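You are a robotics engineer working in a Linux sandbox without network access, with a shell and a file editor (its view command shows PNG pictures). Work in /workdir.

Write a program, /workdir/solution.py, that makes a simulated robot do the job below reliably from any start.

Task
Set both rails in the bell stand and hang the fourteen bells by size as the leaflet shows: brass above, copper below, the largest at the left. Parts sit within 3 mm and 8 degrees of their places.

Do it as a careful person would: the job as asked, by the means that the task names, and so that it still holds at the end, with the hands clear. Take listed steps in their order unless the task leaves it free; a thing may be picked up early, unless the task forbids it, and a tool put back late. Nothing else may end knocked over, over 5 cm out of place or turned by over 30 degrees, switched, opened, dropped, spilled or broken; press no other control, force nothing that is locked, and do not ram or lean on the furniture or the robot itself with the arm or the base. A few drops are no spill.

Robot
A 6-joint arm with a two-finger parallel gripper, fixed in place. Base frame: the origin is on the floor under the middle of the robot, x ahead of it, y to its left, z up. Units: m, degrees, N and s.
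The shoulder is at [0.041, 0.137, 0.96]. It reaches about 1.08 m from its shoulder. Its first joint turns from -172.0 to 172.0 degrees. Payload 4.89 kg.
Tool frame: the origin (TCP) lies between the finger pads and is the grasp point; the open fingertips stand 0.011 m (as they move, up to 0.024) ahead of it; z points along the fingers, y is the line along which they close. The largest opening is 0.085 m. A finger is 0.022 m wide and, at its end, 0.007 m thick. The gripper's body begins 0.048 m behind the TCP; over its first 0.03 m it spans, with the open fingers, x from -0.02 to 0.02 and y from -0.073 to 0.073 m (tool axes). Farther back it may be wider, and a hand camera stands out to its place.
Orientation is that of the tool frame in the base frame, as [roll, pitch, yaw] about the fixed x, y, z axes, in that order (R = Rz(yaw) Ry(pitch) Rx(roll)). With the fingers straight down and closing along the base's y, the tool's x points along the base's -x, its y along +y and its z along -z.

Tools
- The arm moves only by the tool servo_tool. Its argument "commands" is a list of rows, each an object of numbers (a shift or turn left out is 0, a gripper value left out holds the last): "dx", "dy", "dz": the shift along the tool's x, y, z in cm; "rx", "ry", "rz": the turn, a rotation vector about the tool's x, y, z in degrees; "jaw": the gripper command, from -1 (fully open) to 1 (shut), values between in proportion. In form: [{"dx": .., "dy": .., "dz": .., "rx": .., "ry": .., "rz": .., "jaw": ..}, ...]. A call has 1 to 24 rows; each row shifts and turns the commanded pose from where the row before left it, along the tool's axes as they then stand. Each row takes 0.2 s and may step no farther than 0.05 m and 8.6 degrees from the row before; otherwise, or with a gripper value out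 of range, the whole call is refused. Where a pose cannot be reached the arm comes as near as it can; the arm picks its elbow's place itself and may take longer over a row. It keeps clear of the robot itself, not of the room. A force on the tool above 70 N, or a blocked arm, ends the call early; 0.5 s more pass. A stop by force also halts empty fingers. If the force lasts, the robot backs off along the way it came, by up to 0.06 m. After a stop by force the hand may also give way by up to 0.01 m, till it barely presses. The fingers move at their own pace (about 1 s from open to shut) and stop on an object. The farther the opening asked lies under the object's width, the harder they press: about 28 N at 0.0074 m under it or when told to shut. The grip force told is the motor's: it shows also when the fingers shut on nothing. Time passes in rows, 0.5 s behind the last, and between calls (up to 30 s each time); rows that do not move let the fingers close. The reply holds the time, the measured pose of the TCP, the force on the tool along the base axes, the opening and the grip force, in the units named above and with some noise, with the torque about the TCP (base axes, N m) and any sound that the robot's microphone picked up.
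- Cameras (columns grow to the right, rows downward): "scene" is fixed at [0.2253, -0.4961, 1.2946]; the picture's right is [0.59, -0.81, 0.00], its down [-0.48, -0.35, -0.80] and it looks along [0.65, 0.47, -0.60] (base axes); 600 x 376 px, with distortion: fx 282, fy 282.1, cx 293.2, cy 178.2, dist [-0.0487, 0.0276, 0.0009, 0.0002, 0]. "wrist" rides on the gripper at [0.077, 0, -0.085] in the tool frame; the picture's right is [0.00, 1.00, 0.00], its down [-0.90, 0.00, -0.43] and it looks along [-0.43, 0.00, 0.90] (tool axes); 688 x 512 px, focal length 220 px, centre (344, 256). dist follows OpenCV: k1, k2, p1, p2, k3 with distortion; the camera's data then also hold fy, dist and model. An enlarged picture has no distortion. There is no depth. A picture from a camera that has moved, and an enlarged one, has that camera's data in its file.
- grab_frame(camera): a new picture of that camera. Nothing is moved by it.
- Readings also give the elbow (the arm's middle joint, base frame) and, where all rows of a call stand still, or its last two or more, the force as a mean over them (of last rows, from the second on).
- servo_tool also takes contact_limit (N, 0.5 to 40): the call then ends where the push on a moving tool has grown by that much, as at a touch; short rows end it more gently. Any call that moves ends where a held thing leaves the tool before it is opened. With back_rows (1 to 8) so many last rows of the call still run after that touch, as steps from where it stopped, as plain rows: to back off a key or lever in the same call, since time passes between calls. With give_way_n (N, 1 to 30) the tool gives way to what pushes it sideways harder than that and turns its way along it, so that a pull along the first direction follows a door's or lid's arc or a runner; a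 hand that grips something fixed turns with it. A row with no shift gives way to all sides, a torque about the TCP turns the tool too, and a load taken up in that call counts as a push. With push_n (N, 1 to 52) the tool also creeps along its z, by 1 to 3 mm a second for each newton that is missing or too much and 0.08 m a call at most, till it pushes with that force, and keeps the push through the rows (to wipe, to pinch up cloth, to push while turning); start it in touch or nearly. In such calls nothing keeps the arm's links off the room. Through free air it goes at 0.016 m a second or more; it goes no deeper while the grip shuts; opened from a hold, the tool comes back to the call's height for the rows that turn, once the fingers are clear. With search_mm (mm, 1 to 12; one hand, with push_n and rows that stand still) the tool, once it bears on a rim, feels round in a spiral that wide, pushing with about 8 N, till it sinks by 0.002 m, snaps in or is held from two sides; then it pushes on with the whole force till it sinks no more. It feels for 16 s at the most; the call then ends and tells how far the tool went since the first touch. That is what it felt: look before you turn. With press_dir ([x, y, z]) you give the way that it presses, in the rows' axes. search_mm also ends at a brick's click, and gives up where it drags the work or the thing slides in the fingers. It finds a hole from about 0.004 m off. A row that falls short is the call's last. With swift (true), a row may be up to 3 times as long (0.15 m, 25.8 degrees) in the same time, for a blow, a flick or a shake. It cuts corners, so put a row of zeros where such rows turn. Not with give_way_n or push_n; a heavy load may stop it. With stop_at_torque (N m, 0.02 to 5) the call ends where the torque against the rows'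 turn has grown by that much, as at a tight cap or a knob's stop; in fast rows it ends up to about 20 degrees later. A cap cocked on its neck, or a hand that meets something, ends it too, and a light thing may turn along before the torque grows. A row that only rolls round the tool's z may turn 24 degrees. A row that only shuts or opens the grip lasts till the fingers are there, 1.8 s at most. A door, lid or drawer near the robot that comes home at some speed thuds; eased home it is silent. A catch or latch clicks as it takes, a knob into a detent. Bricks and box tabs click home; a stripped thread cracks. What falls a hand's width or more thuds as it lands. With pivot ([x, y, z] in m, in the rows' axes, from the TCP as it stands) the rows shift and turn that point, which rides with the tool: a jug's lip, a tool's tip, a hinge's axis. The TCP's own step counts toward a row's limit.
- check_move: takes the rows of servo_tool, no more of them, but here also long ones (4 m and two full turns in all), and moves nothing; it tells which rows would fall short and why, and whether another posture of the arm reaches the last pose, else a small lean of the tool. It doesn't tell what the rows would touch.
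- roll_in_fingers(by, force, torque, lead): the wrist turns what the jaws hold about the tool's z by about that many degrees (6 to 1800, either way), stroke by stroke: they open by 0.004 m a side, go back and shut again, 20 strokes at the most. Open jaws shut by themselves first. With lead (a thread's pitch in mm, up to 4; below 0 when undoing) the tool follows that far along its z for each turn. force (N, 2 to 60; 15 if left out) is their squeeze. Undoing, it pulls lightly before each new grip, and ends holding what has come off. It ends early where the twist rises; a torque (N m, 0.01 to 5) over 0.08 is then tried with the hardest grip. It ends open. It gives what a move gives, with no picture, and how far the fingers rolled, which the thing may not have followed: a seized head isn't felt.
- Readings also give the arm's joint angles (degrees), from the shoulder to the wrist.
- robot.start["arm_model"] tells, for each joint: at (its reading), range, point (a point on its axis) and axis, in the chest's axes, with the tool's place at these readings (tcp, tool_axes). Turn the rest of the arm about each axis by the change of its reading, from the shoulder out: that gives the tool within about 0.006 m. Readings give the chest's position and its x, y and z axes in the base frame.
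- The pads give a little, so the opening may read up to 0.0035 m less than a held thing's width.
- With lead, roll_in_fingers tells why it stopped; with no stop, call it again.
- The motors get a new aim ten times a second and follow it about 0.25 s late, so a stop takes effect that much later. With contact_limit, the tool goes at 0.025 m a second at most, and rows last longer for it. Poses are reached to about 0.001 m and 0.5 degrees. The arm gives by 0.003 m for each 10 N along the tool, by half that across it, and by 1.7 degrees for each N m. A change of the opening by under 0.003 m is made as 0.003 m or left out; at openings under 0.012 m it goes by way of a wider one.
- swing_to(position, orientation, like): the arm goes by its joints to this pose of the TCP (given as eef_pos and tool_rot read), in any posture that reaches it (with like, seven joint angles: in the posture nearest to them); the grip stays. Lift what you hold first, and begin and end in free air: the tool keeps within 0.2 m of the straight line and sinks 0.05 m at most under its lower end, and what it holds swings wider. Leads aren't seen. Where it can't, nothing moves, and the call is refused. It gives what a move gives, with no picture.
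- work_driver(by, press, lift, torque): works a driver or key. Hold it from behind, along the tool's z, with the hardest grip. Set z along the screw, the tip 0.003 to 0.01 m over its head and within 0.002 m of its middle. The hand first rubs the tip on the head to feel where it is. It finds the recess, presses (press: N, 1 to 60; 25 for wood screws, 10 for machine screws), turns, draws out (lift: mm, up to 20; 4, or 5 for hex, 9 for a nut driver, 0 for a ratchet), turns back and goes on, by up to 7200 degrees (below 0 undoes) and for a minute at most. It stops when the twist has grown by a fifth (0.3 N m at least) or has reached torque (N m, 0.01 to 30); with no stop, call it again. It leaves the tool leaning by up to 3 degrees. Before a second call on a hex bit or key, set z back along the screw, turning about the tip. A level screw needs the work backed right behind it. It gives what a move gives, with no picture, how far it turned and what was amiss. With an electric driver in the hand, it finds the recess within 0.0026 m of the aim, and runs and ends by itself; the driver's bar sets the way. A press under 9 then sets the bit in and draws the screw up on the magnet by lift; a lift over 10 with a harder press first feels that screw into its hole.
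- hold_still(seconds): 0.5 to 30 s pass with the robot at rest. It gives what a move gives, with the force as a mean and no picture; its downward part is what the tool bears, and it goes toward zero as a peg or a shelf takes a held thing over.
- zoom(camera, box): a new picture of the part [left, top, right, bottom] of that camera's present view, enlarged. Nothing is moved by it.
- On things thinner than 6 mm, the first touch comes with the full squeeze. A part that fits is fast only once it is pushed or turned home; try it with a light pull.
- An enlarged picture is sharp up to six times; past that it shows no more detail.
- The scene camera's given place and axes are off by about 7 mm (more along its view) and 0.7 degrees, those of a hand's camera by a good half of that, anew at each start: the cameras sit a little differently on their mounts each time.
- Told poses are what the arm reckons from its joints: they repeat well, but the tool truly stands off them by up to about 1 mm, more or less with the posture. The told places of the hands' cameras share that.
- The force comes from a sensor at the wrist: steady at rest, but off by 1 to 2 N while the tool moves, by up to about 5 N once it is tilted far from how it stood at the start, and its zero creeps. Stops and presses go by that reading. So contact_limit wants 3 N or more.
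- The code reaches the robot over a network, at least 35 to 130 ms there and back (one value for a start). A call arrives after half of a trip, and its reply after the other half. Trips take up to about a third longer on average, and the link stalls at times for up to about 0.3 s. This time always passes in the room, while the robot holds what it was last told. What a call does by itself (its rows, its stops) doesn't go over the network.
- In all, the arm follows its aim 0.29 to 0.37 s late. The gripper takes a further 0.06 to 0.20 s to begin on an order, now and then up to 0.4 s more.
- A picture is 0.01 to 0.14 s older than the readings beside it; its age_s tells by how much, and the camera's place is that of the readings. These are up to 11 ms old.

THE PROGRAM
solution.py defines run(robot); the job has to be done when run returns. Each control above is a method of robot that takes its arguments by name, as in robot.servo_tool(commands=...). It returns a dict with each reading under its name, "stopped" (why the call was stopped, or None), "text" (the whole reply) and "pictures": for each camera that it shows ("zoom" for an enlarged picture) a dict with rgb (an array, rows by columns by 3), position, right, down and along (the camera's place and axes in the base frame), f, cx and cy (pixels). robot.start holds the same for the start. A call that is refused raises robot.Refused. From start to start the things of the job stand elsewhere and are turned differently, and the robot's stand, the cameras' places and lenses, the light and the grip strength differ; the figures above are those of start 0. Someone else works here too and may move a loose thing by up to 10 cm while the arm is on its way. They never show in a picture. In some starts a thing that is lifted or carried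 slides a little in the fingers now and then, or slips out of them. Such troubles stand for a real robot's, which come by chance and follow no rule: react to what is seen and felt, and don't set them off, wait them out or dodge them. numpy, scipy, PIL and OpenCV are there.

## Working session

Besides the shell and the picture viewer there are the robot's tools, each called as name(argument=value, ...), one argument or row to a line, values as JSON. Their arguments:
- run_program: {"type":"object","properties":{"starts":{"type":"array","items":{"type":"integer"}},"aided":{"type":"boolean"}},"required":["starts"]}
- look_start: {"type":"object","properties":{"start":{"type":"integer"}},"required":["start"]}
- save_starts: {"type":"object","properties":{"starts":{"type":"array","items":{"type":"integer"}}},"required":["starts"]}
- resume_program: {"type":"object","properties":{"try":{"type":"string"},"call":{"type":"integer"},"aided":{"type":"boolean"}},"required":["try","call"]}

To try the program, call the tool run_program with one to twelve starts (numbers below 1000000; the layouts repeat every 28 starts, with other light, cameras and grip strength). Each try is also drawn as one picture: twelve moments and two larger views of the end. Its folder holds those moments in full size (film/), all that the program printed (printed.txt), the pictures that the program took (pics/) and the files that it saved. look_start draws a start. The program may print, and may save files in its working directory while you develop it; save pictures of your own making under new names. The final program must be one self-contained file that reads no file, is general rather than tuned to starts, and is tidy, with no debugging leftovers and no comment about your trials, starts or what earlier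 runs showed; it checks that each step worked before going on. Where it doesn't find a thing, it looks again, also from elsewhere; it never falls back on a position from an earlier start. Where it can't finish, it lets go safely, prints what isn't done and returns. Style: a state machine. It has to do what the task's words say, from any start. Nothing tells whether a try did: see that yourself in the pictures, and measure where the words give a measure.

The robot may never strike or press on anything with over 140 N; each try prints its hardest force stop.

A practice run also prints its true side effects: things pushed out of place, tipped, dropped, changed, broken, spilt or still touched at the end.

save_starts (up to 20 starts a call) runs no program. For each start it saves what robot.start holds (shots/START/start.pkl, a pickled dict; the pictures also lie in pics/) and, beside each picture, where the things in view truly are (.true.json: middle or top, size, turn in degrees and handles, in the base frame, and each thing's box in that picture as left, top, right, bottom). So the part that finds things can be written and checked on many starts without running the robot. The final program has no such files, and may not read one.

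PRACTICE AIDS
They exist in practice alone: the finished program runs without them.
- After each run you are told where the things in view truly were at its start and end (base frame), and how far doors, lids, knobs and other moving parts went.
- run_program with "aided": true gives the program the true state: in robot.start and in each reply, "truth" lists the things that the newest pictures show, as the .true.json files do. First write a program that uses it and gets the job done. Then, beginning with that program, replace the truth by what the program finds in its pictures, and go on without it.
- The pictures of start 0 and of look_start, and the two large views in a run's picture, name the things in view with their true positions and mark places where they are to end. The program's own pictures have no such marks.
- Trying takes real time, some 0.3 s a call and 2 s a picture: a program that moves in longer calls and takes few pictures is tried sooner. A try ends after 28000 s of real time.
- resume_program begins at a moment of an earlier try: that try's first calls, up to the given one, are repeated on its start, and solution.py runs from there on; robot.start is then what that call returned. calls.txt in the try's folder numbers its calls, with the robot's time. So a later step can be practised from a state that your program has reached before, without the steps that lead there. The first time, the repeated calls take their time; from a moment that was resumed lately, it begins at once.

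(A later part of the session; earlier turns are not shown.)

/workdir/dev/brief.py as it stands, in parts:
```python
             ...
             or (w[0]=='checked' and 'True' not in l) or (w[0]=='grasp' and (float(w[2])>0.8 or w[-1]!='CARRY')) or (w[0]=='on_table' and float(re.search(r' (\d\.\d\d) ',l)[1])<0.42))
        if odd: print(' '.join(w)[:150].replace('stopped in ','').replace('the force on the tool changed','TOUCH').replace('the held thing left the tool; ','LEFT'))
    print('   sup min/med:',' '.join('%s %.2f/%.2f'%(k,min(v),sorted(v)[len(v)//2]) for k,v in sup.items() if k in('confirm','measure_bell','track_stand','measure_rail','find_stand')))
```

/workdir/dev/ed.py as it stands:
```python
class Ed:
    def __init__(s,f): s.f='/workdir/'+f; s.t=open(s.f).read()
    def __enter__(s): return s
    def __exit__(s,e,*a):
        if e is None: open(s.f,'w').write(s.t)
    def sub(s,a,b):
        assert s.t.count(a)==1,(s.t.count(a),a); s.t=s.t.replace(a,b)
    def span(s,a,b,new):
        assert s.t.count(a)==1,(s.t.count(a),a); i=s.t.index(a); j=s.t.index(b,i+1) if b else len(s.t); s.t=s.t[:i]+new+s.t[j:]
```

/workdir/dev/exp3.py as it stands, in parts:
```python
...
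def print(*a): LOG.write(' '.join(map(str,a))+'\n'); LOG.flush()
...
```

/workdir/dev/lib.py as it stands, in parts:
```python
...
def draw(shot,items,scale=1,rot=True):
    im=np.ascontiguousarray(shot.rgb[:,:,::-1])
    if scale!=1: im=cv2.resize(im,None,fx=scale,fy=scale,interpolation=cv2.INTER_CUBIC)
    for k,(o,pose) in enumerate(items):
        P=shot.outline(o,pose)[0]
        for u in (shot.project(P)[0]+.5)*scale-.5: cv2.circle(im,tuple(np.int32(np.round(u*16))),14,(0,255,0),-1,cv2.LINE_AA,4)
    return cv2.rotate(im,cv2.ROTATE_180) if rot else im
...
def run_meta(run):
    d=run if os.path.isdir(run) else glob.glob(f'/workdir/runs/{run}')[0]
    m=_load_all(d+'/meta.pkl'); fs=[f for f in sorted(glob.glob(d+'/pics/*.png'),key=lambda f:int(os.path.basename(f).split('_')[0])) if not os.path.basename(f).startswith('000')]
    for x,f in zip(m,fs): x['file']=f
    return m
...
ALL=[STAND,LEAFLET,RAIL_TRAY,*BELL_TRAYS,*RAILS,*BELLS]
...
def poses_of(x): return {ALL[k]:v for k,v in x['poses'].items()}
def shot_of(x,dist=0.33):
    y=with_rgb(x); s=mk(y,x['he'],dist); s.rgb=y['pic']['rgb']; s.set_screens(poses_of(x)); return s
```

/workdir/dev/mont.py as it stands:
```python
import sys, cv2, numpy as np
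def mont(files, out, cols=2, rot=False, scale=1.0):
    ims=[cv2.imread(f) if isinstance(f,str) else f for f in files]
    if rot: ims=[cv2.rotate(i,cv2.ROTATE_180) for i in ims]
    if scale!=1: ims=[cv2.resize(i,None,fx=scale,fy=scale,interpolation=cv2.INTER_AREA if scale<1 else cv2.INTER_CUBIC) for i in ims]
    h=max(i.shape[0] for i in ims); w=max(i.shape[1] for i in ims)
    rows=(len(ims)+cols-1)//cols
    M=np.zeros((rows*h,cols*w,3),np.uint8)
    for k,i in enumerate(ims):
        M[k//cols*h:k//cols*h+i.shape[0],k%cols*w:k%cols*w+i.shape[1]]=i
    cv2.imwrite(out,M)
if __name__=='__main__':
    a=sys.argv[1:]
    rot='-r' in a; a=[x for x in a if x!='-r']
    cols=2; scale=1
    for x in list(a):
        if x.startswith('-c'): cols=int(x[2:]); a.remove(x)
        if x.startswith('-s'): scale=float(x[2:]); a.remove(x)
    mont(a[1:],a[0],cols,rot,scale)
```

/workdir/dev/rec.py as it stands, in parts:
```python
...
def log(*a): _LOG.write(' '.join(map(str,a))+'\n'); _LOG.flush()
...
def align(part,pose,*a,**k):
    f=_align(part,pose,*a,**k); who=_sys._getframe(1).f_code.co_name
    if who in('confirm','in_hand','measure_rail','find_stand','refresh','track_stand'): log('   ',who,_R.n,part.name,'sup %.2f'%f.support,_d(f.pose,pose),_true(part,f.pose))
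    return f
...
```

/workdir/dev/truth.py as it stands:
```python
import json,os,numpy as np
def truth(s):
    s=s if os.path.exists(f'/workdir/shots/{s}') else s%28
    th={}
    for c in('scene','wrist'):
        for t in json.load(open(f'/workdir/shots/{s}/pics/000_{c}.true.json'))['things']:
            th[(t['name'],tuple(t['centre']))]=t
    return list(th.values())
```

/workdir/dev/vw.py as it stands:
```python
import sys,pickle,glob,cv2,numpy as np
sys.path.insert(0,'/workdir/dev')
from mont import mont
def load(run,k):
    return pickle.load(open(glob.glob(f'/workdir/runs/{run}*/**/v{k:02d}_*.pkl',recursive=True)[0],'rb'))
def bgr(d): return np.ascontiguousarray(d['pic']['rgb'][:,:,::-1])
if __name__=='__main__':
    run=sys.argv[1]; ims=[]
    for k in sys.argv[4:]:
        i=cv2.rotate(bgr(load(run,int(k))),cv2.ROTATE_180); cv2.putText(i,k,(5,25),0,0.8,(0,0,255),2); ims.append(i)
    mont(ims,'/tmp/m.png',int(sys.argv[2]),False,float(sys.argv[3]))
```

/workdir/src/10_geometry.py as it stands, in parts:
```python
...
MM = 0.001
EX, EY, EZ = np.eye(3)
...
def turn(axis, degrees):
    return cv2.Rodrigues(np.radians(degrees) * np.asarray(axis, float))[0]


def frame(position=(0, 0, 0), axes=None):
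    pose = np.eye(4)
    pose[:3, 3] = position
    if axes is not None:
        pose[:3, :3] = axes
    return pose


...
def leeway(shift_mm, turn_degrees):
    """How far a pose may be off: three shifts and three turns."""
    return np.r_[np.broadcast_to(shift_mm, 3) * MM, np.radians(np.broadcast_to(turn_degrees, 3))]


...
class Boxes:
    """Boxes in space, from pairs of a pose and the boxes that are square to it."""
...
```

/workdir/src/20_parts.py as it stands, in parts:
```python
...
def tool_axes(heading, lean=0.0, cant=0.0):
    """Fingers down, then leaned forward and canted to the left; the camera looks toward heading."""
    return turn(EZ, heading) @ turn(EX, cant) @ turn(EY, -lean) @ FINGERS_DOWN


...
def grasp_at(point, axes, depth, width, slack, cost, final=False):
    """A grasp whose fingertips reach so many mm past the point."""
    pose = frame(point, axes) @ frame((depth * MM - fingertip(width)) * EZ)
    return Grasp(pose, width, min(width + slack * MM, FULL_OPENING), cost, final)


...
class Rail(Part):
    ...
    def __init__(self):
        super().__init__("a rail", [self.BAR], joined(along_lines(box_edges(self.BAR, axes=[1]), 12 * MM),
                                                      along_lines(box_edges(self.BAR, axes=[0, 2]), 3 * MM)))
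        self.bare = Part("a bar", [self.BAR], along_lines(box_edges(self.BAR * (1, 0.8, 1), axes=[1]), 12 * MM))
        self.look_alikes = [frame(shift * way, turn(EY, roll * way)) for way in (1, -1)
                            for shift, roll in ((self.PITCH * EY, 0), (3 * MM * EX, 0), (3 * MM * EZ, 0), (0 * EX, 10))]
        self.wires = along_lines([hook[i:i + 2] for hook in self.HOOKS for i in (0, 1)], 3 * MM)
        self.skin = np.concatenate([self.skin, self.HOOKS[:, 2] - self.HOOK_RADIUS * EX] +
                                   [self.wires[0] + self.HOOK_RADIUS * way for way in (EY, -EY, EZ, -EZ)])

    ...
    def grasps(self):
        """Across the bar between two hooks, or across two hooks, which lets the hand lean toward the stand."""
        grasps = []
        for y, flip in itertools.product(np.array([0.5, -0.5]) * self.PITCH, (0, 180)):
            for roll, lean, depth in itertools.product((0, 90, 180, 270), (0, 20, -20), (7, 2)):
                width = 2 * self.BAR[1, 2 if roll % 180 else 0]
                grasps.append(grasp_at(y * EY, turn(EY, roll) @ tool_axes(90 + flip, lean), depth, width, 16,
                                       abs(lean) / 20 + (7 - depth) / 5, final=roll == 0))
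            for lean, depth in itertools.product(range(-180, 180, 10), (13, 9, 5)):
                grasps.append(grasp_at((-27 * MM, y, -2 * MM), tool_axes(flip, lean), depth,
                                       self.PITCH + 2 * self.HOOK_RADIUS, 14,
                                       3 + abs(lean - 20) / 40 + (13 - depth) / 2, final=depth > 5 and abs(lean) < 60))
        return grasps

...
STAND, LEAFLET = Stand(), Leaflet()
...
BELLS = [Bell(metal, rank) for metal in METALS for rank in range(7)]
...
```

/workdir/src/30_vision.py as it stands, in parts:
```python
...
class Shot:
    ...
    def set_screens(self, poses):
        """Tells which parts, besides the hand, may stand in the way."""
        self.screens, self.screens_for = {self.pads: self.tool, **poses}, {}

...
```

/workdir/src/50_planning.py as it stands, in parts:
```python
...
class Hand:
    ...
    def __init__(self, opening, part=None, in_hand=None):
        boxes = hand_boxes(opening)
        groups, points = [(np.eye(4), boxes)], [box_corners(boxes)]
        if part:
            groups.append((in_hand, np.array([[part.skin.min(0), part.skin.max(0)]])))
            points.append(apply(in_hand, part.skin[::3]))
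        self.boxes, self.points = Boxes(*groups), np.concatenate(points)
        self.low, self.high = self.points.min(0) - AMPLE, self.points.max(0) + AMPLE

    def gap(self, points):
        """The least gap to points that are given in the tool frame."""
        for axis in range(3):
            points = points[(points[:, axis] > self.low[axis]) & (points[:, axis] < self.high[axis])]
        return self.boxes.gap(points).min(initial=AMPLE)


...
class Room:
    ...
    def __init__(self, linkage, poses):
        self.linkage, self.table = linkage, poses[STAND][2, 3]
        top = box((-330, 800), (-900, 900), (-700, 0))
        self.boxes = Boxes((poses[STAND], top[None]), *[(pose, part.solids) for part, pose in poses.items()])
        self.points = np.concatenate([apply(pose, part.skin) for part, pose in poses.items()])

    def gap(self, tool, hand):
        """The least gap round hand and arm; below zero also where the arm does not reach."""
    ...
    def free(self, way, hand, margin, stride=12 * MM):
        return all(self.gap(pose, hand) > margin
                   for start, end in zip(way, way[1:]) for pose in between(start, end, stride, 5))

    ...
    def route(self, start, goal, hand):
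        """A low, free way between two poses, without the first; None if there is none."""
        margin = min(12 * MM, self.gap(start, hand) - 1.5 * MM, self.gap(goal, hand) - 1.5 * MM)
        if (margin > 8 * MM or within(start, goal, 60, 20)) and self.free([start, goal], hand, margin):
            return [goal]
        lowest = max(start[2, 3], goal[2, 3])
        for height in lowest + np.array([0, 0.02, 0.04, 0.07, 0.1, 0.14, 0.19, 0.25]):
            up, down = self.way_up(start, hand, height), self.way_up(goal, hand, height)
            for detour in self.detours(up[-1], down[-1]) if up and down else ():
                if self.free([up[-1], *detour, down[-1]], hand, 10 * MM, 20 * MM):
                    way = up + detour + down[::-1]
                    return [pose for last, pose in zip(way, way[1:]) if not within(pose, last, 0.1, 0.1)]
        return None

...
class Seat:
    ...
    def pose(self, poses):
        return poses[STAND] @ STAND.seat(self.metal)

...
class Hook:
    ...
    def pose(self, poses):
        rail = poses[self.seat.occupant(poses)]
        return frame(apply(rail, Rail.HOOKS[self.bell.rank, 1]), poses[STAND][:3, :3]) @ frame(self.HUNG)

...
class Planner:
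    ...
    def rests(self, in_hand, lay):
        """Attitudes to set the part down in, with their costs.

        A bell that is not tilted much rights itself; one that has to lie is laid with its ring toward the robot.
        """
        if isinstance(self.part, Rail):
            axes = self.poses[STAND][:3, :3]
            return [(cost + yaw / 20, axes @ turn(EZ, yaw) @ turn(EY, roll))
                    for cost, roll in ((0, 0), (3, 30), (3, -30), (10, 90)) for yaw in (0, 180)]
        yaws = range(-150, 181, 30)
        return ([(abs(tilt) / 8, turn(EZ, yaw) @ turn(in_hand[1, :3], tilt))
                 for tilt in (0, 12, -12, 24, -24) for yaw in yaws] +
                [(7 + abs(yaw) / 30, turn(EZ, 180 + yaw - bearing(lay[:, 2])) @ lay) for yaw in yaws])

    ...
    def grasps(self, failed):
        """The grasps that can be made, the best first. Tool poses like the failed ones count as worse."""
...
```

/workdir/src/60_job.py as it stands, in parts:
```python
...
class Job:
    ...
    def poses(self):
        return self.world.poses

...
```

```bash
cd /workdir && sed -n 38,60p runs/013_start2/log.txt | cut -c1-150; sed -n 58,72p runs/013_start9/log.txt | cut -c1-150; python - <<'E'
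exec(open('/workdir/dev/lib.py').read())
for r in ('013_start2','013_start9','013_start24'):
    m=run_meta(r); print(r,[(x['call'],x['tag'][:3]) for x in m][:48])
E
```

```text
    DROP a rail [-116.   30.  150.]
SEARCH a rail call 47 t 96.0 real 157 cpu 34
    refresh 53 a rail sup 0.70 [0.1 -0.1 -0.0 | 0.1 -0.2 -0.0] ERR [ 0.8 -1.3  1.6] yaw -0 tilt 0/0
    polish find_rails 53 a rail sup 0.47 (0.6740 -0.0880 0.7500 | -0 -11 1) ERR [-49.2  -2.3 -10.3] yaw -0 tilt 11/165
    polish find_rails 53 a rail sup 0.76 (0.5855 -0.0897 0.7705 | 0 0 2) ERR [ 1.  -1.2  1.6] yaw -0 tilt 0/0
    polish find_rails 53 a rail sup 0.76 (0.5856 -0.0897 0.7707 | 0 -0 2) ERR [ 1.1 -1.2  1.6] yaw -0 tilt 0/0
    polish find_rails 53 a rail sup 0.59 (0.5866 -0.0899 0.7697 | -0 1 1) ERR [ 2.1 -1.3  0.9] yaw -1 tilt 1/0
    polish find_rails 53 a rail sup 0.38 (0.6902 -0.0871 0.7535 | -0 -15 1) ERR [-32.7  -1.4  -7.9] yaw -0 tilt 15/165
    searched a rail (0.6740 -0.0880 0.7500 | -0 -11 1)
PICK a rail call 53 t 105.2 real 172 cpu 40
    STUCK PICK there is no way to grasp a rail
SEARCH a rail call 53 t 105.2 real 172 cpu 40
    refresh 59 a rail sup 0.67 [0.1 -0.0 -0.2 | 0.1 0.2 0.0] ERR [ 0.8 -1.2  1.6] yaw -0 tilt 0/0
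    polish find_rails 59 a rail sup 0.76 (0.5856 -0.0896 0.7708 | 0 -0 2) ERR [ 1.1 -1.2  1.7] yaw -0 tilt 0/0
    polish find_rails 59 a rail sup 0.45 (0.6745 -0.0818 0.7490 | -0 -12 1) ERR [-48.6   3.9 -11.6] yaw -0 tilt 12/165
    polish find_rails 59 a rail sup 0.75 (0.5854 -0.0896 0.7706 | 0 0 2) ERR [ 0.9 -1.2  1.6] yaw -0 tilt 0/0
    polish find_rails 59 a rail sup 0.75 (0.5856 -0.0896 0.7706 | 0 -0 2) ERR [ 1.2 -1.2  1.6] yaw -0 tilt 0/0
    searched a rail (0.6745 -0.0818 0.7490 | -0 -12 1)
PICK a rail call 59 t 117.8 real 189 cpu 46
    STUCK PICK there is no way to grasp a rail
SEARCH a rail call 59 t 117.8 real 189 cpu 46
    refresh 65 a rail sup 0.68 [0.1 -0.1 0.1 | 0.1 -0.0 -0.0] ERR [ 0.9 -1.3  1.8] yaw -0 tilt 0/0
    polish find_rails 65 a rail sup 0.45 (0.6741 -0.0752 0.7497 | -0 -12 1) ERR [-49.   10.5 -10.8] yaw -0 tilt 12/165
    grasp cost 0.0 final True w 16.0/15.8 (0.0000 0.0280 -0.0070 | 0 0 90) CARRY
CARRY a rail call 78 t 146.2 real 199 cpu 35
    DROP a rail [ 51.  30. 250.]
SEARCH a rail call 81 t 153.2 real 205 cpu 35
    polish find_rails 87 a rail sup 0.46 (0.8541 -0.0455 0.7517 | -2 -11 -3) ERR [ 81.    8.3 -87.6] yaw -1 tilt 11/0
    searched a rail (0.8541 -0.0455 0.7517 | -2 -11 -3)
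PICK a rail call 87 t 163.0 real 282 cpu 94
    STUCK PICK there is no way to grasp a rail
SEARCH a rail call 87 t 163.0 real 282 cpu 94
    polish find_rails 93 a rail sup 0.39 (0.8505 -0.0450 0.7555 | 0 5 -2) ERR [ 77.1   8.6 -79.1] yaw 0 tilt 5/0
    polish find_rails 93 a rail sup 0.39 (0.8555 -0.0334 0.7454 | 175 -75 -177) ERR [ 104.    19.8 -107.5] yaw 0 tilt 105/0
    polish find_rails 93 a rail sup 0.41 (0.7296 -0.0425 0.7454 | 66 -86 -69) ERR [ -26.9   11.7 -108.1] yaw -0 tilt 88/0
    polish find_rails 93 a rail sup 0.39 (0.8505 -0.0450 0.7555 | 0 5 -2) ERR [ 77.1   8.6 -79.1] yaw 0 tilt 5/0
    polish find_rails 93 a rail sup 0.47 (0.7311 -0.0368 0.7502 | 81 -87 -84) ERR [ -25.    17.2 -103.3] yaw -1 tilt 89/0
    searched a rail (0.7311 -0.0368 0.7502 | 81 -87 -84)
013_start2 [(3, 'SUR'), (5, 'SUR'), (7, 'SUR'), (9, 'SUR'), (11, 'SUR'), (13, 'SUR'), (15, 'SUR'), (16, 'SUR'), (18, 'SUR'), (20, 'SUR'), (22, 'SUR'), (24, 'SUR'), (26, 'SUR'), (28, 'SUR'), (30, 'SUR'), (32, 'SUR'), (34, 'SUR'), (36, 'SUR'), (38, 'SUR'), (41, 'PIC'), (49, 'SEA'), (51, 'SEA'), (53, 'SEA'), (55, 'SEA'), (57, 'SEA'), (59, 'SEA'), (61, 'SEA'), (63, 'SEA'), (65, 'SEA'), (67, 'SEA'), (69, 'SEA'), (71, 'SEA'), (73, 'SEA'), (75, 'SEA'), (77, 'SEA'), (79, 'SEA'), (81, 'SEA'), (83, 'SEA'), (85, 'SEA'), (87, 'SEA'), (89, 'SEA'), (91, 'SEA'), (93, 'SEA'), (95, 'SEA'), (97, 'SEA'), (99, 'SEA'), (101, 'SEA'), (103, 'SEA')]
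013_start9 [(3, 'SUR'), (5, 'SUR'), (7, 'SUR'), (9, 'SUR'), (11, 'SUR'), (13, 'SUR'), (15, 'SUR'), (16, 'SUR'), (18, 'SUR'), (20, 'SUR'), (22, 'SUR'), (24, 'SUR'), (26, 'SUR'), (28, 'SUR'), (30, 'SUR'), (32, 'SUR'), (34, 'SUR'), (36, 'SUR'), (38, 'SUR'), (40, 'SUR'), (42, 'SUR'), (44, 'SUR'), (47, 'PIC'), (52, 'CAR'), (53, 'SEA'), (68, 'CHE'), (70, 'CHE'), (72, 'CHE'), (75, 'PIC'), (83, 'SEA'), (85, 'SEA'), (87, 'SEA'), (89, 'SEA'), (91, 'SEA'), (93, 'SEA'), (95, 'SEA'), (97, 'SEA'), (99, 'SEA'), (101, 'SEA'), (103, 'SEA'), (105, 'SEA'), (107, 'SEA'), (109, 'SEA'), (111, 'SEA'), (113, 'SEA'), (115, 'SEA'), (117, 'SEA'), (119, 'SEA')]
013_start24 [(3, 'SUR'), (5, 'SUR'), (7, 'SUR'), (9, 'SUR'), (11, 'SUR'), (13, 'SUR'), (15, 'SUR'), (16, 'SUR'), (18, 'SUR'), (20, 'SUR'), (22, 'SUR'), (24, 'SUR'), (26, 'SUR'), (28, 'SUR'), (30, 'SUR'), (32, 'SUR'), (34, 'SUR'), (36, 'SUR'), (38, 'SUR'), (41, 'PIC'), (49, 'SEA'), (51, 'SEA'), (53, 'SEA'), (56, 'PIC'), (61, 'CAR'), (62, 'SEA'), (68, 'CHE'), (70, 'CHE'), (72, 'CHE'), (75, 'PIC'), (83, 'SEA'), (85, 'SEA'), (87, 'SEA'), (90, 'PIC'), (98, 'SEA'), (100, 'SEA'), (102, 'SEA'), (105, 'PIC'), (109, 'SET'), (111, 'SET'), (117, 'SEA'), (119, 'SEA'), (121, 'SEA'), (124, 'PIC'), (129, 'CAR'), (130, 'SEA'), (136, 'CHE'), (138, 'CHE')]
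```

```bash
cd /workdir && python - <<'E'
exec(open('/workdir/dev/lib.py').read())
ims=[]
for r,cs in (('013_start2',(49,51)),('013_start9',(83,85)),('013_start24',(22,24))):
    for x in run_meta(r):
        if x['call'] in cs: ims.append(draw(shot_of(x),[]))
mont(ims,'/tmp/v.png',2,False,1)
E
```

```text
(no output)
```

View /tmp/v.png

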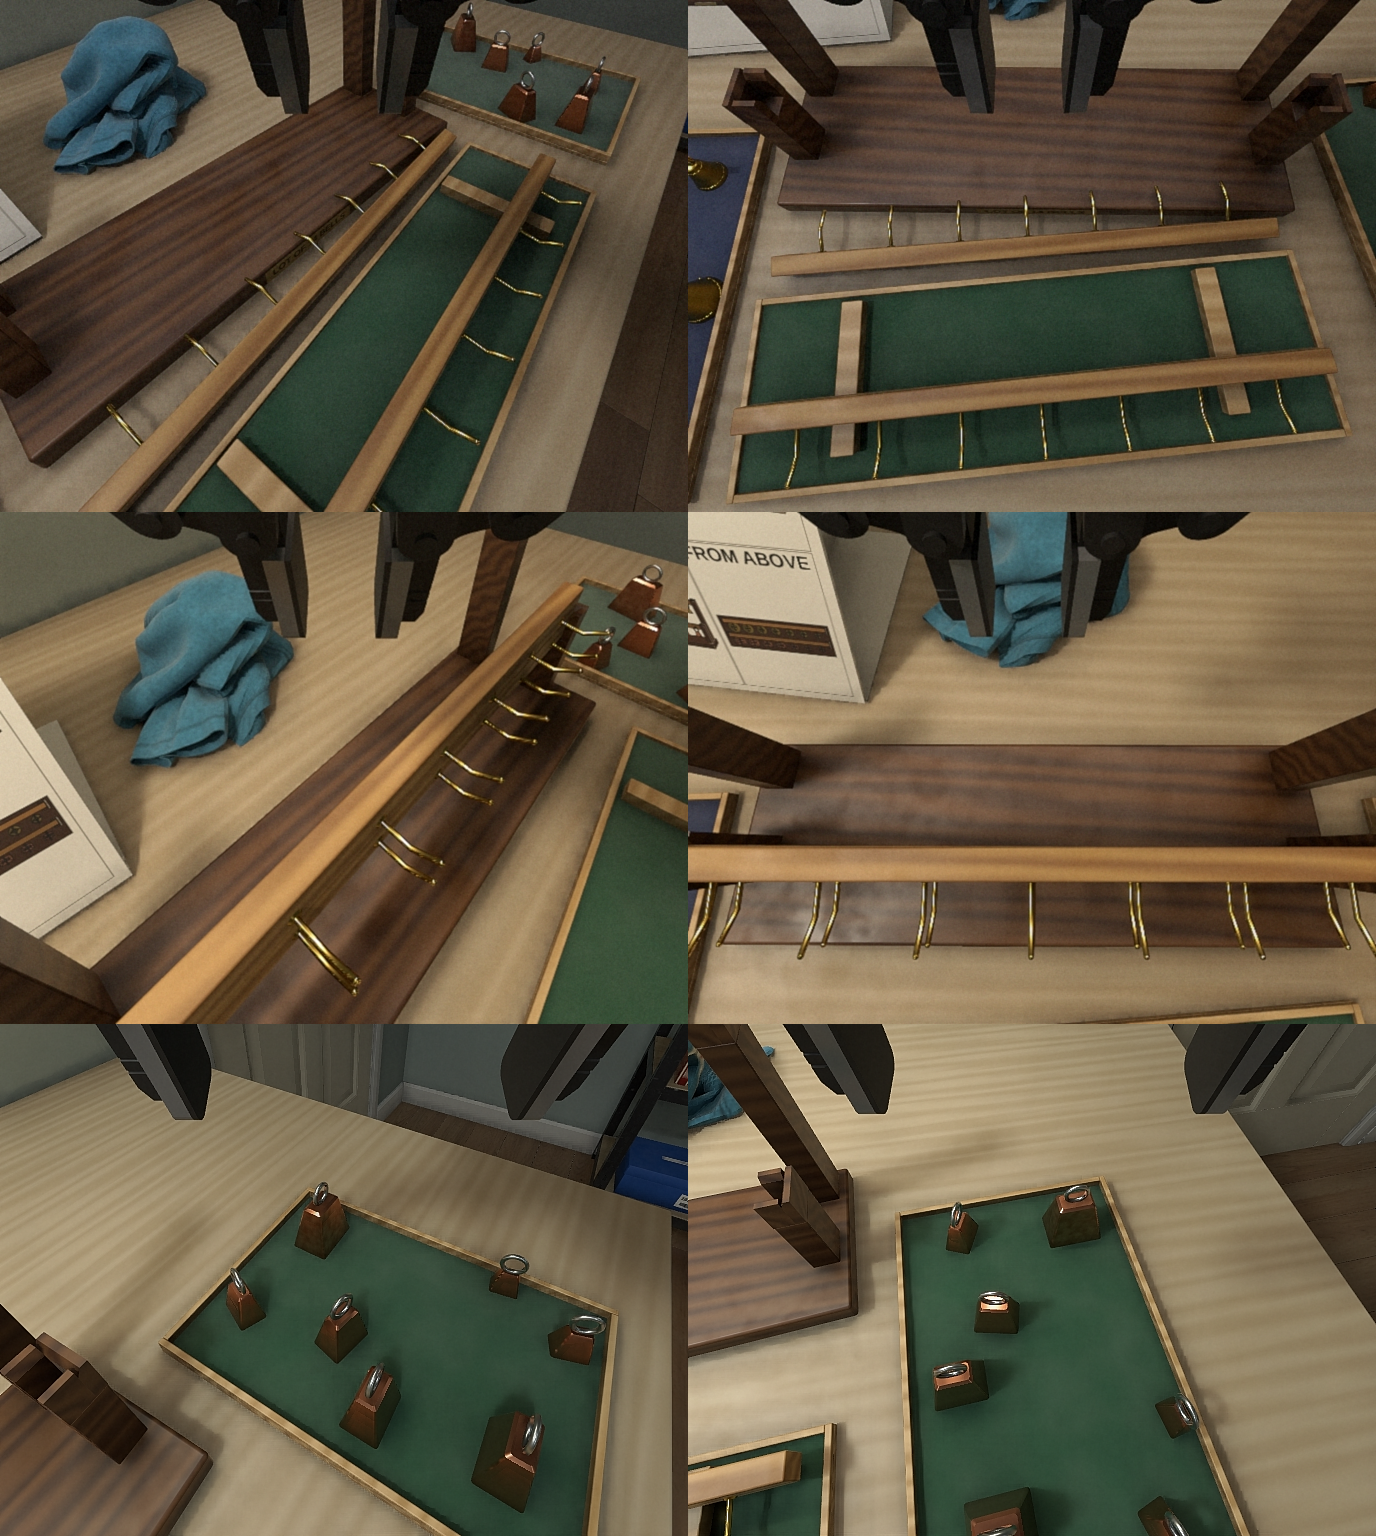

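```bash
cd /workdir && cat > dev/stats.py <<'E'
import re,glob,sys,numpy as np
S={}
for pat in sys.argv[1:]:
  for d in sorted(glob.glob(f'/workdir/runs/{pat}*')):
    try: L=open(d+'/log.txt').read().splitlines()
    except: continue
    best={}
    for l in L:
        m=re.match(r'\s+(?:polish )?(\w+) (\d+) (.*?) sup (\d\.\d+).*ERR \[(.*?)\] yaw (\S+) tilt (\d+)/(\d+)',l)
        if not m: continue
        who,call,name,sup=m[1],m[2],m[3],float(m[4]); e=np.linalg.norm([float(v) for v in m[5].split()])
        ok=e<4.5 and abs(int(m[7])-int(m[8]))<12
        k=(who,'rail' if 'rail' in name else 'bell',ok,call,name); best[k]=max(best.get(k,0),sup)
    for k,v in best.items(): S.setdefault(k[:3],[]).append(v)
for k in sorted(S):
    v=np.sort(S[k]); print(k,len(v),'low' if k[2] else 'high',v[:10] if k[2] else v[::-1][:10],'med',np.median(v))
E
python dev/stats.py 009 011 012 013
```

```text
('confirm', 'bell', np.False_) 9 high [0.42 0.31 0.3  0.21 0.15 0.12 0.1  0.09 0.04] med 0.15
('confirm', 'bell', True) 225 low [0.42 0.48 0.58 0.59 0.59 0.6  0.6  0.61 0.61 0.61] med 0.72
('confirm', 'rail', True) 30 low [0.47 0.5  0.62 0.64 0.65 0.67 0.67 0.67 0.68 0.68] med 0.71
('find_rails', 'rail', np.False_) 26 high [0.62 0.57 0.56 0.53 0.53 0.53 0.53 0.52 0.48 0.48] med 0.47
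('find_rails', 'rail', True) 33 low [0.44 0.66 0.68 0.68 0.69 0.7  0.7  0.71 0.71 0.71] med 0.73
('identify', 'bell', np.False_) 40 high [0.75 0.74 0.72 0.71 0.69 0.68 0.67 0.65 0.65 0.58] med 0.475
('identify', 'bell', True) 75 low [0.43 0.56 0.58 0.61 0.62 0.62 0.63 0.63 0.64 0.64] med 0.7
('in_hand', 'bell', np.False_) 8 high [0.49 0.49 0.46 0.3  0.3  0.27 0.27 0.06] med 0.3
('in_hand', 'bell', True) 325 low [0.06 0.2  0.62 0.63 0.63 0.64 0.64 0.65 0.65 0.65] med 0.75
('in_hand', 'rail', True) 25 low [0.59 0.61 0.62 0.63 0.65 0.65 0.66 0.67 0.68 0.68] med 0.68
('measure_bell', 'bell', True) 254 low [0.51 0.54 0.55 0.56 0.56 0.57 0.58 0.58 0.58 0.58] med 0.68
('measure_rail', 'rail', True) 21 low [0.68 0.7  0.7  0.7  0.7  0.7  0.7  0.7  0.71 0.71] med 0.71
('note_fallen_bell', 'bell', np.False_) 42 high [0.61 0.58 0.56 0.56 0.55 0.54 0.52 0.52 0.51 0.51] med 0.47
('note_fallen_bell', 'bell', True) 46 low [0.44 0.53 0.53 0.53 0.54 0.54 0.55 0.55 0.55 0.55] med 0.58
('refresh', 'bell', np.False_) 2 high [0.43 0.06] med 0.245
('refresh', 'bell', True) 91 low [0.48 0.48 0.49 0.5  0.5  0.5  0.51 0.51 0.52 0.52] med 0.57
('refresh', 'rail', True) 17 low [0.64 0.66 0.66 0.67 0.67 0.67 0.68 0.68 0.68 0.68] med 0.68
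```

```bash
cd /workdir && for d in runs/00[5-9]* runs/01*; do [ -f $d/log.txt ] && awk -v d=$(basename $d) '/^[A-Z_]+ /{st=$1" "$2" "$3" "$4} /held thing left/{print d, st, $0}' $d/log.txt; done | sed 's/stopped in//; s/the held thing left the tool;//' | tr -s ' ' | cut -c1-120
```

```text
008_start0 STOP row STOP stopped in row 6: the commanded pose is now the measured one 109.2 [0.6804, 0.3907, 0.8689]
008_start13 STOP row STOP stopped in row 5: the commanded pose is now the measured one 11.2 [0.6214, 0.4362, 0.8882]
008_start13 STOP row STOP stopped in row 5: the commanded pose is now the measured one 130.8 [0.7345, 0.3372, 0.8609]
008_start3 STOP row STOP stopped in row 18: the commanded pose is now the measured one 44.0 [0.5962, 0.2548, 0.9039]
009_start6 [call 39 t 59.9 row 3: the held thing left the tool [0.6659, 0.4484, 0.8859] [0.2, -0.4, 0.2] ]
010_start0 PICK copper bell 1 [call 306 t 561.3 row 7: the commanded pose is now the measured one [0.7193, -0.3663, 0.83
010_start0 CARRY copper bell 5 [call 506 t 916.1 row 12: the commanded pose is now the measured one [0.6319, -0.141, 0.8
010_start0 HANG copper bell 1 [call 783 t 1399.6 row 6: the commanded pose is now the measured one [0.6741, 0.1971, 0.86
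010_start0 PICK copper bell 1 [call 839 t 1502.6 row 18: the commanded pose is now the measured one [0.62, 0.2168, 0.855
012_start1 CARRY brass bell 7 [call 196 t 379.9 row 18: [0.6462, -0.1301, 0.8486] [-0.7, 0.5, -0.2] 0.0 ]
012_start6 PICK a rail call [call 44 t 89.8 row 8: [0.6472, 0.033, 0.8178] [-2.0, 1.6, 0.9] 0.0 ]
012_start6 PICK brass bell 1 [call 100 t 193.8 row 8: [0.7872, 0.4562, 0.8514] [-0.8, 0.7, -0.5] 0.0 ]
012_start6 CARRY brass bell 2 [call 140 t 271.3 row 9: [0.739, 0.1508, 0.8739] [-2.0, 0.8, 1.0] 0.0 ]
012_start6 CARRY brass bell 5 [call 229 t 436.3 row 15: [0.7755, -0.0159, 0.8863] [-1.6, 1.0, 1.2] 0.0 ]
012_start6 PICK brass bell 5 [call 254 t 506.1 row 3: [0.6955, -0.0168, 0.7746] [-4.2, 2.8, 5.7] 0.0 ]
012_start6 PICK brass bell 5 [call 516 t 1033.4 row 3: [0.7215, 0.0103, 0.7729] [-1.6, 1.6, 2.7] 0.0 ]
013_start13 PICK brass bell 3 [call 259 t 803.2 row 8: [0.7497, 0.4195, 0.841] [0.9, 1.0, -0.8] 0.0 ]
013_start13 CARRY brass bell 6 [call 526 t 1321.3 row 8: [0.5728, -0.0474, 0.828] [-0.3, 0.6, -0.4] 0.0 ]
013_start24 CARRY a rail call [call 79 t 153.9 row 13: thud [0.9059, 0.0218, 0.9768] [-0.7, 0.7, -0.6] 0.0133 ]
013_start24 CARRY a rail call [call 94 t 182.1 row 4: [0.8053, -0.0281, 0.9121] [0.4, 0.1, -0.2] 0.0484 ]
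013_start24 PICK brass bell 2 [call 165 t 332.1 row 8: [0.7337, 0.3289, 0.8436] [-0.2, 0.7, -1.1] 0.0 ]
013_start24 CARRY brass bell 3 [call 245 t 482.1 row 15: [0.7595, 0.2849, 0.874] [-0.9, 1.4, -1.0] 0.0 ]
013_start3 CARRY a rail call [call 64 t 127.6 row 5: [0.5776, -0.0471, 0.9709] [0.0, -0.1, 0.4] 0.0 ]
013_start3 CARRY brass bell 6 [call 332 t 675.1 row 7: [0.6202, 0.2289, 0.833] [-0.5, 0.3, -1.5] 0.0 ]
013_start3 PICK copper bell 1 [call 494 t 990.1 row 6: [0.7105, 0.3033, 0.8394] [-0.8, -0.2, 0.9] 0.0 ]
013_start3 PICK copper bell 2 [call 541 t 1079.4 row 8: [0.6073, -0.3445, 0.8479] [-0.6, 0.7, 0.9] 0.0 ]
```

```bash
cd /workdir && cat > dev/t24.py <<'E'
exec(open('/workdir/dev/lib.py').read())
rows=[]
for r in ('012_start21','012_start23','011_start25','013_start7'):
    for x in run_meta(r):
        if x['tag']=='PICK' and isinstance(ALL[x['part']],Bell):
            b=ALL[x['part']]; P=poses_of(x); s=shot_of(x,0.14); pose=P[b]; del P[b]; s.set_screens(P)
            fr=leeway((1.5, 1.5, 0.5), (1, 1, 6)); out=[]
            for o in [b]+[o for o in BELLS if o is not b and abs(o.rank-b.rank)<=(o.metal==b.metal)]:
                out.append(align(o,pose@frame((o.drop-b.drop)*EZ),[s],fr,(4,2.5,1.5,1)).support)
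            rows.append((out[0],max(out[1:])))
R=np.array(rows); print(len(R)); print(np.sort(R[:,0])[:12]); print(np.sort(R[:,1])[::-1][:20]); print(np.sort(R[:,0]-R[:,1])[:12])
E
python dev/t24.py
```

```text
74
[0.085  0.123  0.5944 0.595  0.629  0.63   0.6308 0.6313 0.6359 0.6391 0.6405 0.6432]
[0.7275 0.699  0.6622 0.6587 0.6565 0.6534 0.638  0.6323 0.6317 0.625  0.6223 0.6215 0.6187 0.6149 0.6146 0.6094 0.6091 0.6079 0.6055 0.6038]
[-0.0142 -0.0097  0.0264  0.0311  0.0316  0.0405  0.0416  0.0433  0.0479  0.0504  0.0567  0.0576]
```

```bash
cd /workdir && cp -r src /tmp/src_013 && PYTHONPATH=dev python - <<'E'
from ed import Ed
with Ed('src/20_parts.py') as e:
    e.sub('''        self.look_alikes = [frame(shift * way, turn(EY, roll * way)) for way in (1, -1)
                            for shift, roll in ((self.PITCH * EY, 0), (3 * MM * EX, 0), (3 * MM * EZ, 0), (0 * EX, 10))]
''','''        self.look_alikes = ([frame(shift * way) for shift in np.diag([3 * MM, self.PITCH, 3 * MM]) for way in (1, -1)]
                            + [frame(axes=turn(EY, roll)) for roll in (10, -10, 90, -90, 180)])
''')
    e.sub('''itertools.product(np.array([0.5, -0.5]) * self.PITCH, (0, 180)):
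''','''itertools.product(np.array([0.5, -0.5, 1.5, -1.5]) * self.PITCH, (0, 180)):
            lopsided = 3 * (abs(y) > self.PITCH)
''')
    e.sub('''            for roll, lean, depth in itertools.product((0, 90, 180, 270), (0, 20, -20), (7, 2)):
                width = 2 * self.BAR[1, 2 if roll % 180 else 0]
                grasps.append(grasp_at(y * EY, turn(EY, roll) @ tool_axes(90 + flip, lean), depth, width, 16,
                                       abs(lean) / 20 + (7 - depth) / 5, final=roll == 0))
            for lean, depth in itertools.product(range(-180, 180, 10), (13, 9, 5)):
                grasps.append(grasp_at((-27 * MM, y, -2 * MM), tool_axes(flip, lean), depth,
                                       self.PITCH + 2 * self.HOOK_RADIUS, 14,
                                       3 + abs(lean - 20) / 40 + (13 - depth) / 2, final=depth > 5 and abs(lean) < 60))
''','''            for roll, lean, (depth, slack) in itertools.product((0, 90, 180, 270), (0, 20, -20),
                                                                ((7, 16), (2, 16), (2, 8), (-2, 8))):
                width = 2 * self.BAR[1, 2 if roll % 180 else 0]
                cost = lopsided + abs(lean) / 20 + ((7 - depth) / 5) ** 2 + (16 - slack) / 8
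                grasps.append(grasp_at(y * EY, turn(EY, roll) @ tool_axes(90 + flip, lean), depth, width, slack, cost,
                                       final=roll == 0))
            for lean, depth in itertools.product(range(-180, 180, 10), (13, 9, 5)):
                cost = lopsided + 3 + abs(lean - 20) / 40 + (13 - depth) / 2
                grasps.append(grasp_at((-27 * MM, y, -2 * MM), tool_axes(flip, lean), depth,
                                       self.PITCH + 2 * self.HOOK_RADIUS, 14, cost, final=depth > 5 and abs(lean) < 60))
''')
with Ed('src/50_planning.py') as e:
    e.sub('''        self.boxes, self.points = Boxes(*groups), np.concatenate(points)
        self.low''','''        self.boxes, self.points, self.loaded = Boxes(*groups), np.concatenate(points), part is not None
        self.low''')
    e.sub('''        self.linkage, self.table = linkage, poses[STAND][2, 3]
''','''        self.linkage, self.table = linkage, poses[STAND][2, 3]
        self.brink = poses[STAND][0, 3] - 0.21      # nothing is carried nearer to the table's edge than this
''')
    e.sub('''        margin = min(12 * MM, self.gap(start, hand) - 1.5 * MM, self.gap(goal, hand) - 1.5 * MM)
''','''        if self.gap(goal, hand) <= 0:
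            return None
        margin = min(12 * MM, self.gap(start, hand) - 1.5 * MM, self.gap(goal, hand) - 1.5 * MM)
''')
    e.sub('''                if self.free([up[-1], *detour, down[-1]], hand, 10 * MM, 20 * MM):
''','''                if hand.loaded and any(pose[0, 3] < min(self.brink, start[0, 3], goal[0, 3]) for pose in detour):
                    continue
                if self.free([up[-1], *detour, down[-1]], hand, 10 * MM, 20 * MM):
''')
    e.sub('''            axes = self.poses[STAND][:3, :3]
            return [(cost + yaw / 20, axes @ turn(EZ, yaw) @ turn(EY, roll))
                    for cost, roll in ((0, 0), (3, 30), (3, -30), (10, 90)) for yaw in (0, 180)]
''','''            return [(cost, self.poses[STAND][:3, :3] @ turn(EY, roll))
                    for cost, roll in ((0, 0), (2, 15), (2, -15), (3, 30), (3, -30), (5, -50), (10, 90), (11, 105), (12, 118))]
''')
E
sed -n '/^PICK a rail call 72/,/^PICK brass/p' runs/013_start24/log.txt | cut -c1-170 | grep -v "find_rails.*sup 0.[345]"
```

```text
PICK a rail call 72 t 139.0 real 201 cpu 39
    confirm 75 a rail sup 0.65 [-0.0 -0.0 -0.1 | 0.2 -0.2 0.3] ERR [ 1.3 -0.   0.1] yaw 0 tilt 0/0
    grasp cost 3.0 final True w 59.2/58.6 (-0.0226 0.0280 -0.0142 | 0 -20 0) CARRY
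CARRY a rail call 78 t 150.7 real 210 cpu 40
   [call 79 t 153.9 stopped in row 13: the held thing left the tool; thud [0.9059, 0.0218, 0.9768] [-0.7, 0.7, -0.6] 0.0133 ]
SEARCH a rail call 81 t 158.1 real 217 cpu 40
    polish find_rails 87 a rail sup 0.66 (0.8304 0.0015 0.7523 | -0 12 5) ERR [ 1.3 -0.9 -0.2] yaw -0 tilt 12/12
    searched a rail (0.8304 0.0015 0.7523 | -0 12 5)
PICK a rail call 87 t 165.0 real 230 cpu 45
    confirm 90 a rail sup 0.73 [0.1 0.1 -0.2 | 0.1 -0.1 0.1] ERR [ 1.4 -0.9 -0.4] yaw -0 tilt 12/12
    grasp cost 5.2 final True w 59.2/58.6 (-0.0254 -0.0280 -0.0109 | 0 -10 0) CARRY
CARRY a rail call 93 t 180.7 real 243 cpu 45
   [call 94 t 182.1 stopped in row 4: the held thing left the tool;   [0.8053, -0.0281, 0.9121] [0.4, 0.1, -0.2] 0.0484 ]
SEARCH a rail call 96 t 185.6 real 247 cpu 45
    polish find_rails 102 a rail sup 0.68 (0.8365 0.0010 0.7484 | 1 87 4) ERR [-0.2 -1.  -0.1] yaw 0 tilt 87/90
    searched a rail (0.8365 0.0010 0.7484 | 1 87 4)
PICK a rail call 102 t 192.6 real 291 cpu 72
    confirm 105 a rail sup 0.67 [-0.3 -0.1 -0.2 | 0.1 0.1 0.0] ERR [-0.5 -1.1 -0.3] yaw 0 tilt 88/90
    grasp cost 4.5 final False w 59.2/58.6 (-0.0142 0.0280 -0.0043 | 0 -80 0) CARRY
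CARRY a rail call 108 t 230.7 real 318 cpu 72
SET_DOWN a rail call 108 t 230.7 real 318 cpu 72
    in_hand 109 a rail sup 0.62 [-0.7 -0.2 -1.3 | 0.1 -1.3 0.0] ERR [ 0.1 -0.3 -0.8] yaw 0 tilt 86/90
    in_hand 111 a rail sup 0.59 [-0.1 0.0 -0.2 | -0.1 0.6 0.1] ERR [ 1.2 -0.3 -0.7] yaw 0 tilt 30/34
   [call 113 t 237.2 stopped in row 11: the force on the tool changed  [0.7172, 0.0267, 0.7873] [-1.8, 0.9, -0.9] 0.0592 ]
SEARCH a rail call 115 t 240.6 real 330 cpu 72
    polish find_rails 121 a rail sup 0.74 (0.7405 -0.0000 0.7691 | 0 0 3) ERR [1.  0.1 0.2] yaw -0 tilt 0/0
    polish find_rails 121 a rail sup 0.74 (0.7405 -0.0000 0.7691 | 0 0 3) ERR [1.1 0.1 0.2] yaw -0 tilt 0/0
    polish find_rails 121 a rail sup 0.74 (0.7405 -0.0000 0.7691 | 0 0 3) ERR [1.1 0.1 0.2] yaw -0 tilt 0/0
    polish find_rails 121 a rail sup 0.74 (0.7405 -0.0000 0.7693 | -0 0 3) ERR [1.  0.1 0.3] yaw -0 tilt 0/0
    searched a rail (0.7405 -0.0000 0.7691 | 0 0 3)
PICK a rail call 121 t 247.8 real 354 cpu 79
    confirm 124 a rail sup 0.68 [0.5 -0.1 -0.6 | -0.0 -0.3 0.1] ERR [ 1.5 -0.  -0.4] yaw 0 tilt 0/0
    grasp cost 3.0 final True w 59.2/58.6 (-0.0226 0.0280 -0.0142 | 0 -20 0) CARRY
CARRY a rail call 127 t 265.5 real 370 cpu 79
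    track_stand 129 the stand sup 0.71 [-0.2 -0.3 -0.7 | -0.0 0.0 0.0] 
SEAT a rail call 129 t 269.3 real 375 cpu 79
    in_hand 130 a rail sup 0.69 [0.0 0.2 0.5 | 0.1 -1.5 -0.0] ERR [ 1.9 -1.2 -0.3] yaw 0 tilt 2/0
RELEASE a rail call 132 t 275.0 real 382 cpu 80
CHECK a rail call 134 t 278.5 real 385 cpu 80
    polish measure_rail 140 a rail sup 0.74 (0.9918 -0.0077 0.9364 | -0 -2 3) ERR [ 1.3 -0.6 -0.2] yaw 0 tilt 2/0
    measure_rail 140 the stand sup 0.69 [0.4 0.1 0.3 | -0.1 -0.0 -0.1] 
    checked a rail (True, '[0.1 -0.9 0.0 | 0.1 -1.7 0.0]')
PICK brass bell 1 call 140 t 284.7 real 392 cpu 80
```

```bash
cd /workdir && python - <<'E'
import re,glob,numpy as np
for d in sorted(glob.glob('runs/01[0-3]*')+glob.glob('runs/009*')):
    try: L=open(d+'/log.txt').read().splitlines()
    except: continue
    out=[];n=0
    for l in L:
        m=re.match(r'\s+in_hand (\d+) (.*?) sup (\d\.\d+) \[(.*?) \| (.*?)\]',l)
        if m and float(m[3])>0.55:
            n+=1; t=np.array(m[4].split(),float); r=np.array(m[5].split(),float)
            if np.linalg.norm(t)>1.8 or np.linalg.norm(r[:2])>6: out.append((m[1],m[2][-6:],m[4],m[5]))
    print(d,n); [print('    ',*o) for o in out[:8]]
E
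```

```text
runs/009_start18 0
runs/009_start21 0
runs/009_start23 0
runs/009_start25 0
runs/009_start6 0
runs/009_start9 0
runs/010_start0 101
     38 a rail 0.6 -0.5 -2.4 1.7 -0.0 -0.2
     56 a rail 0.4 -0.7 -2.8 0.4 0.1 0.1
     355 bell 1 0.4 -0.3 -2.0 -1.1 0.0 -0.2
     778 bell 1 1.5 -0.8 1.5 -0.7 4.5 -0.8
     778 bell 1 -1.6 0.7 2.1 -1.5 -3.5 -4.8
     778 bell 1 -2.5 0.4 1.4 -1.5 -3.2 5.3
runs/011_start18 36
     186 bell 6 -2.5 -0.2 2.2 0.4 -0.3 0.3
     186 bell 6 -2.1 1.2 0.8 -3.6 -1.6 -10.9
     186 bell 6 -3.6 -1.8 2.3 3.8 -1.1 -7.8
runs/011_start25 36
     128 bell 3 -1.5 -0.4 0.5 1.9 -6.7 1.9
     128 bell 3 1.5 0.7 -1.0 0.4 1.0 9.7
     128 bell 3 3.0 1.1 0.4 -2.8 8.6 1.8
runs/012_start1 19
     178 bell 6 -2.7 -0.1 2.2 0.9 0.4 0.4
     178 bell 6 1.1 1.4 -0.8 -2.3 -1.2 7.3
     178 bell 6 -3.4 -0.1 0.7 0.7 -9.2 -0.2
runs/012_start21 30
runs/012_start23 32
runs/012_start6 35
     578 bell 5 -2.7 -0.6 -1.3 0.9 9.2 -7.8
     578 bell 5 -3.0 0.3 -1.4 -0.8 -3.3 -3.6
     578 bell 5 -2.8 -0.6 -1.4 3.2 -3.4 10.7
     578 bell 5 -2.4 0.2 -1.1 -0.4 -9.8 -2.7
     578 bell 5 -3.7 -0.8 -0.4 2.6 4.9 7.6
runs/013_start13 38
     317 bell 4 1.1 -0.4 -1.4 -0.3 1.3 0.1
runs/013_start2 0
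runs/013_start24 46
     364 bell 6 2.0 0.1 -0.9 0.2 2.4 -5.3
     364 bell 6 -4.0 0.1 2.1 0.3 -5.6 -5.3
     364 bell 6 2.0 1.5 -0.9 -2.6 2.3 2.2
     364 bell 6 -4.0 1.6 2.1 -2.5 -5.7 2.1
runs/013_start3 50
     153 bell 2 -0.4 0.4 -2.2 0.9 -0.1 0.7
     353 bell 6 0.1 0.0 -1.8 1.3 -0.5 0.2
     613 bell 4 -0.5 1.1 2.1 0.9 -6.0 -0.6
     613 bell 4 -0.3 1.0 0.6 -6.2 -3.6 -3.8
     613 bell 4 -0.6 2.8 4.9 0.1 -3.6 0.0
     613 bell 4 -0.6 2.7 0.8 -13.6 -3.1 -5.6
     613 bell 4 0.5 4.0 3.5 8.0 -5.8 4.5
runs/013_start7 38
runs/013_start9 54
     53 a rail 0.9 -0.8 2.5 2.3 -3.0 -0.4
     53 a rail 0.9 -0.8 2.5 2.1 -1.6 -0.3
     53 a rail 1.0 -1.0 4.1 1.3 -2.8 -0.5
     53 a rail 0.9 -0.8 2.5 3.7 -3.1 -0.3
     53 a rail 0.9 -0.7 2.5 3.3 -1.7 -0.2
     402 bell 5 2.1 0.1 8.8 -2.5 -9.8 1.4
     402 bell 5 1.8 0.1 3.8 -6.3 -2.8 -4.7
     402 bell 5 2.1 0.1 8.7 5.1 -7.9 2.5
```

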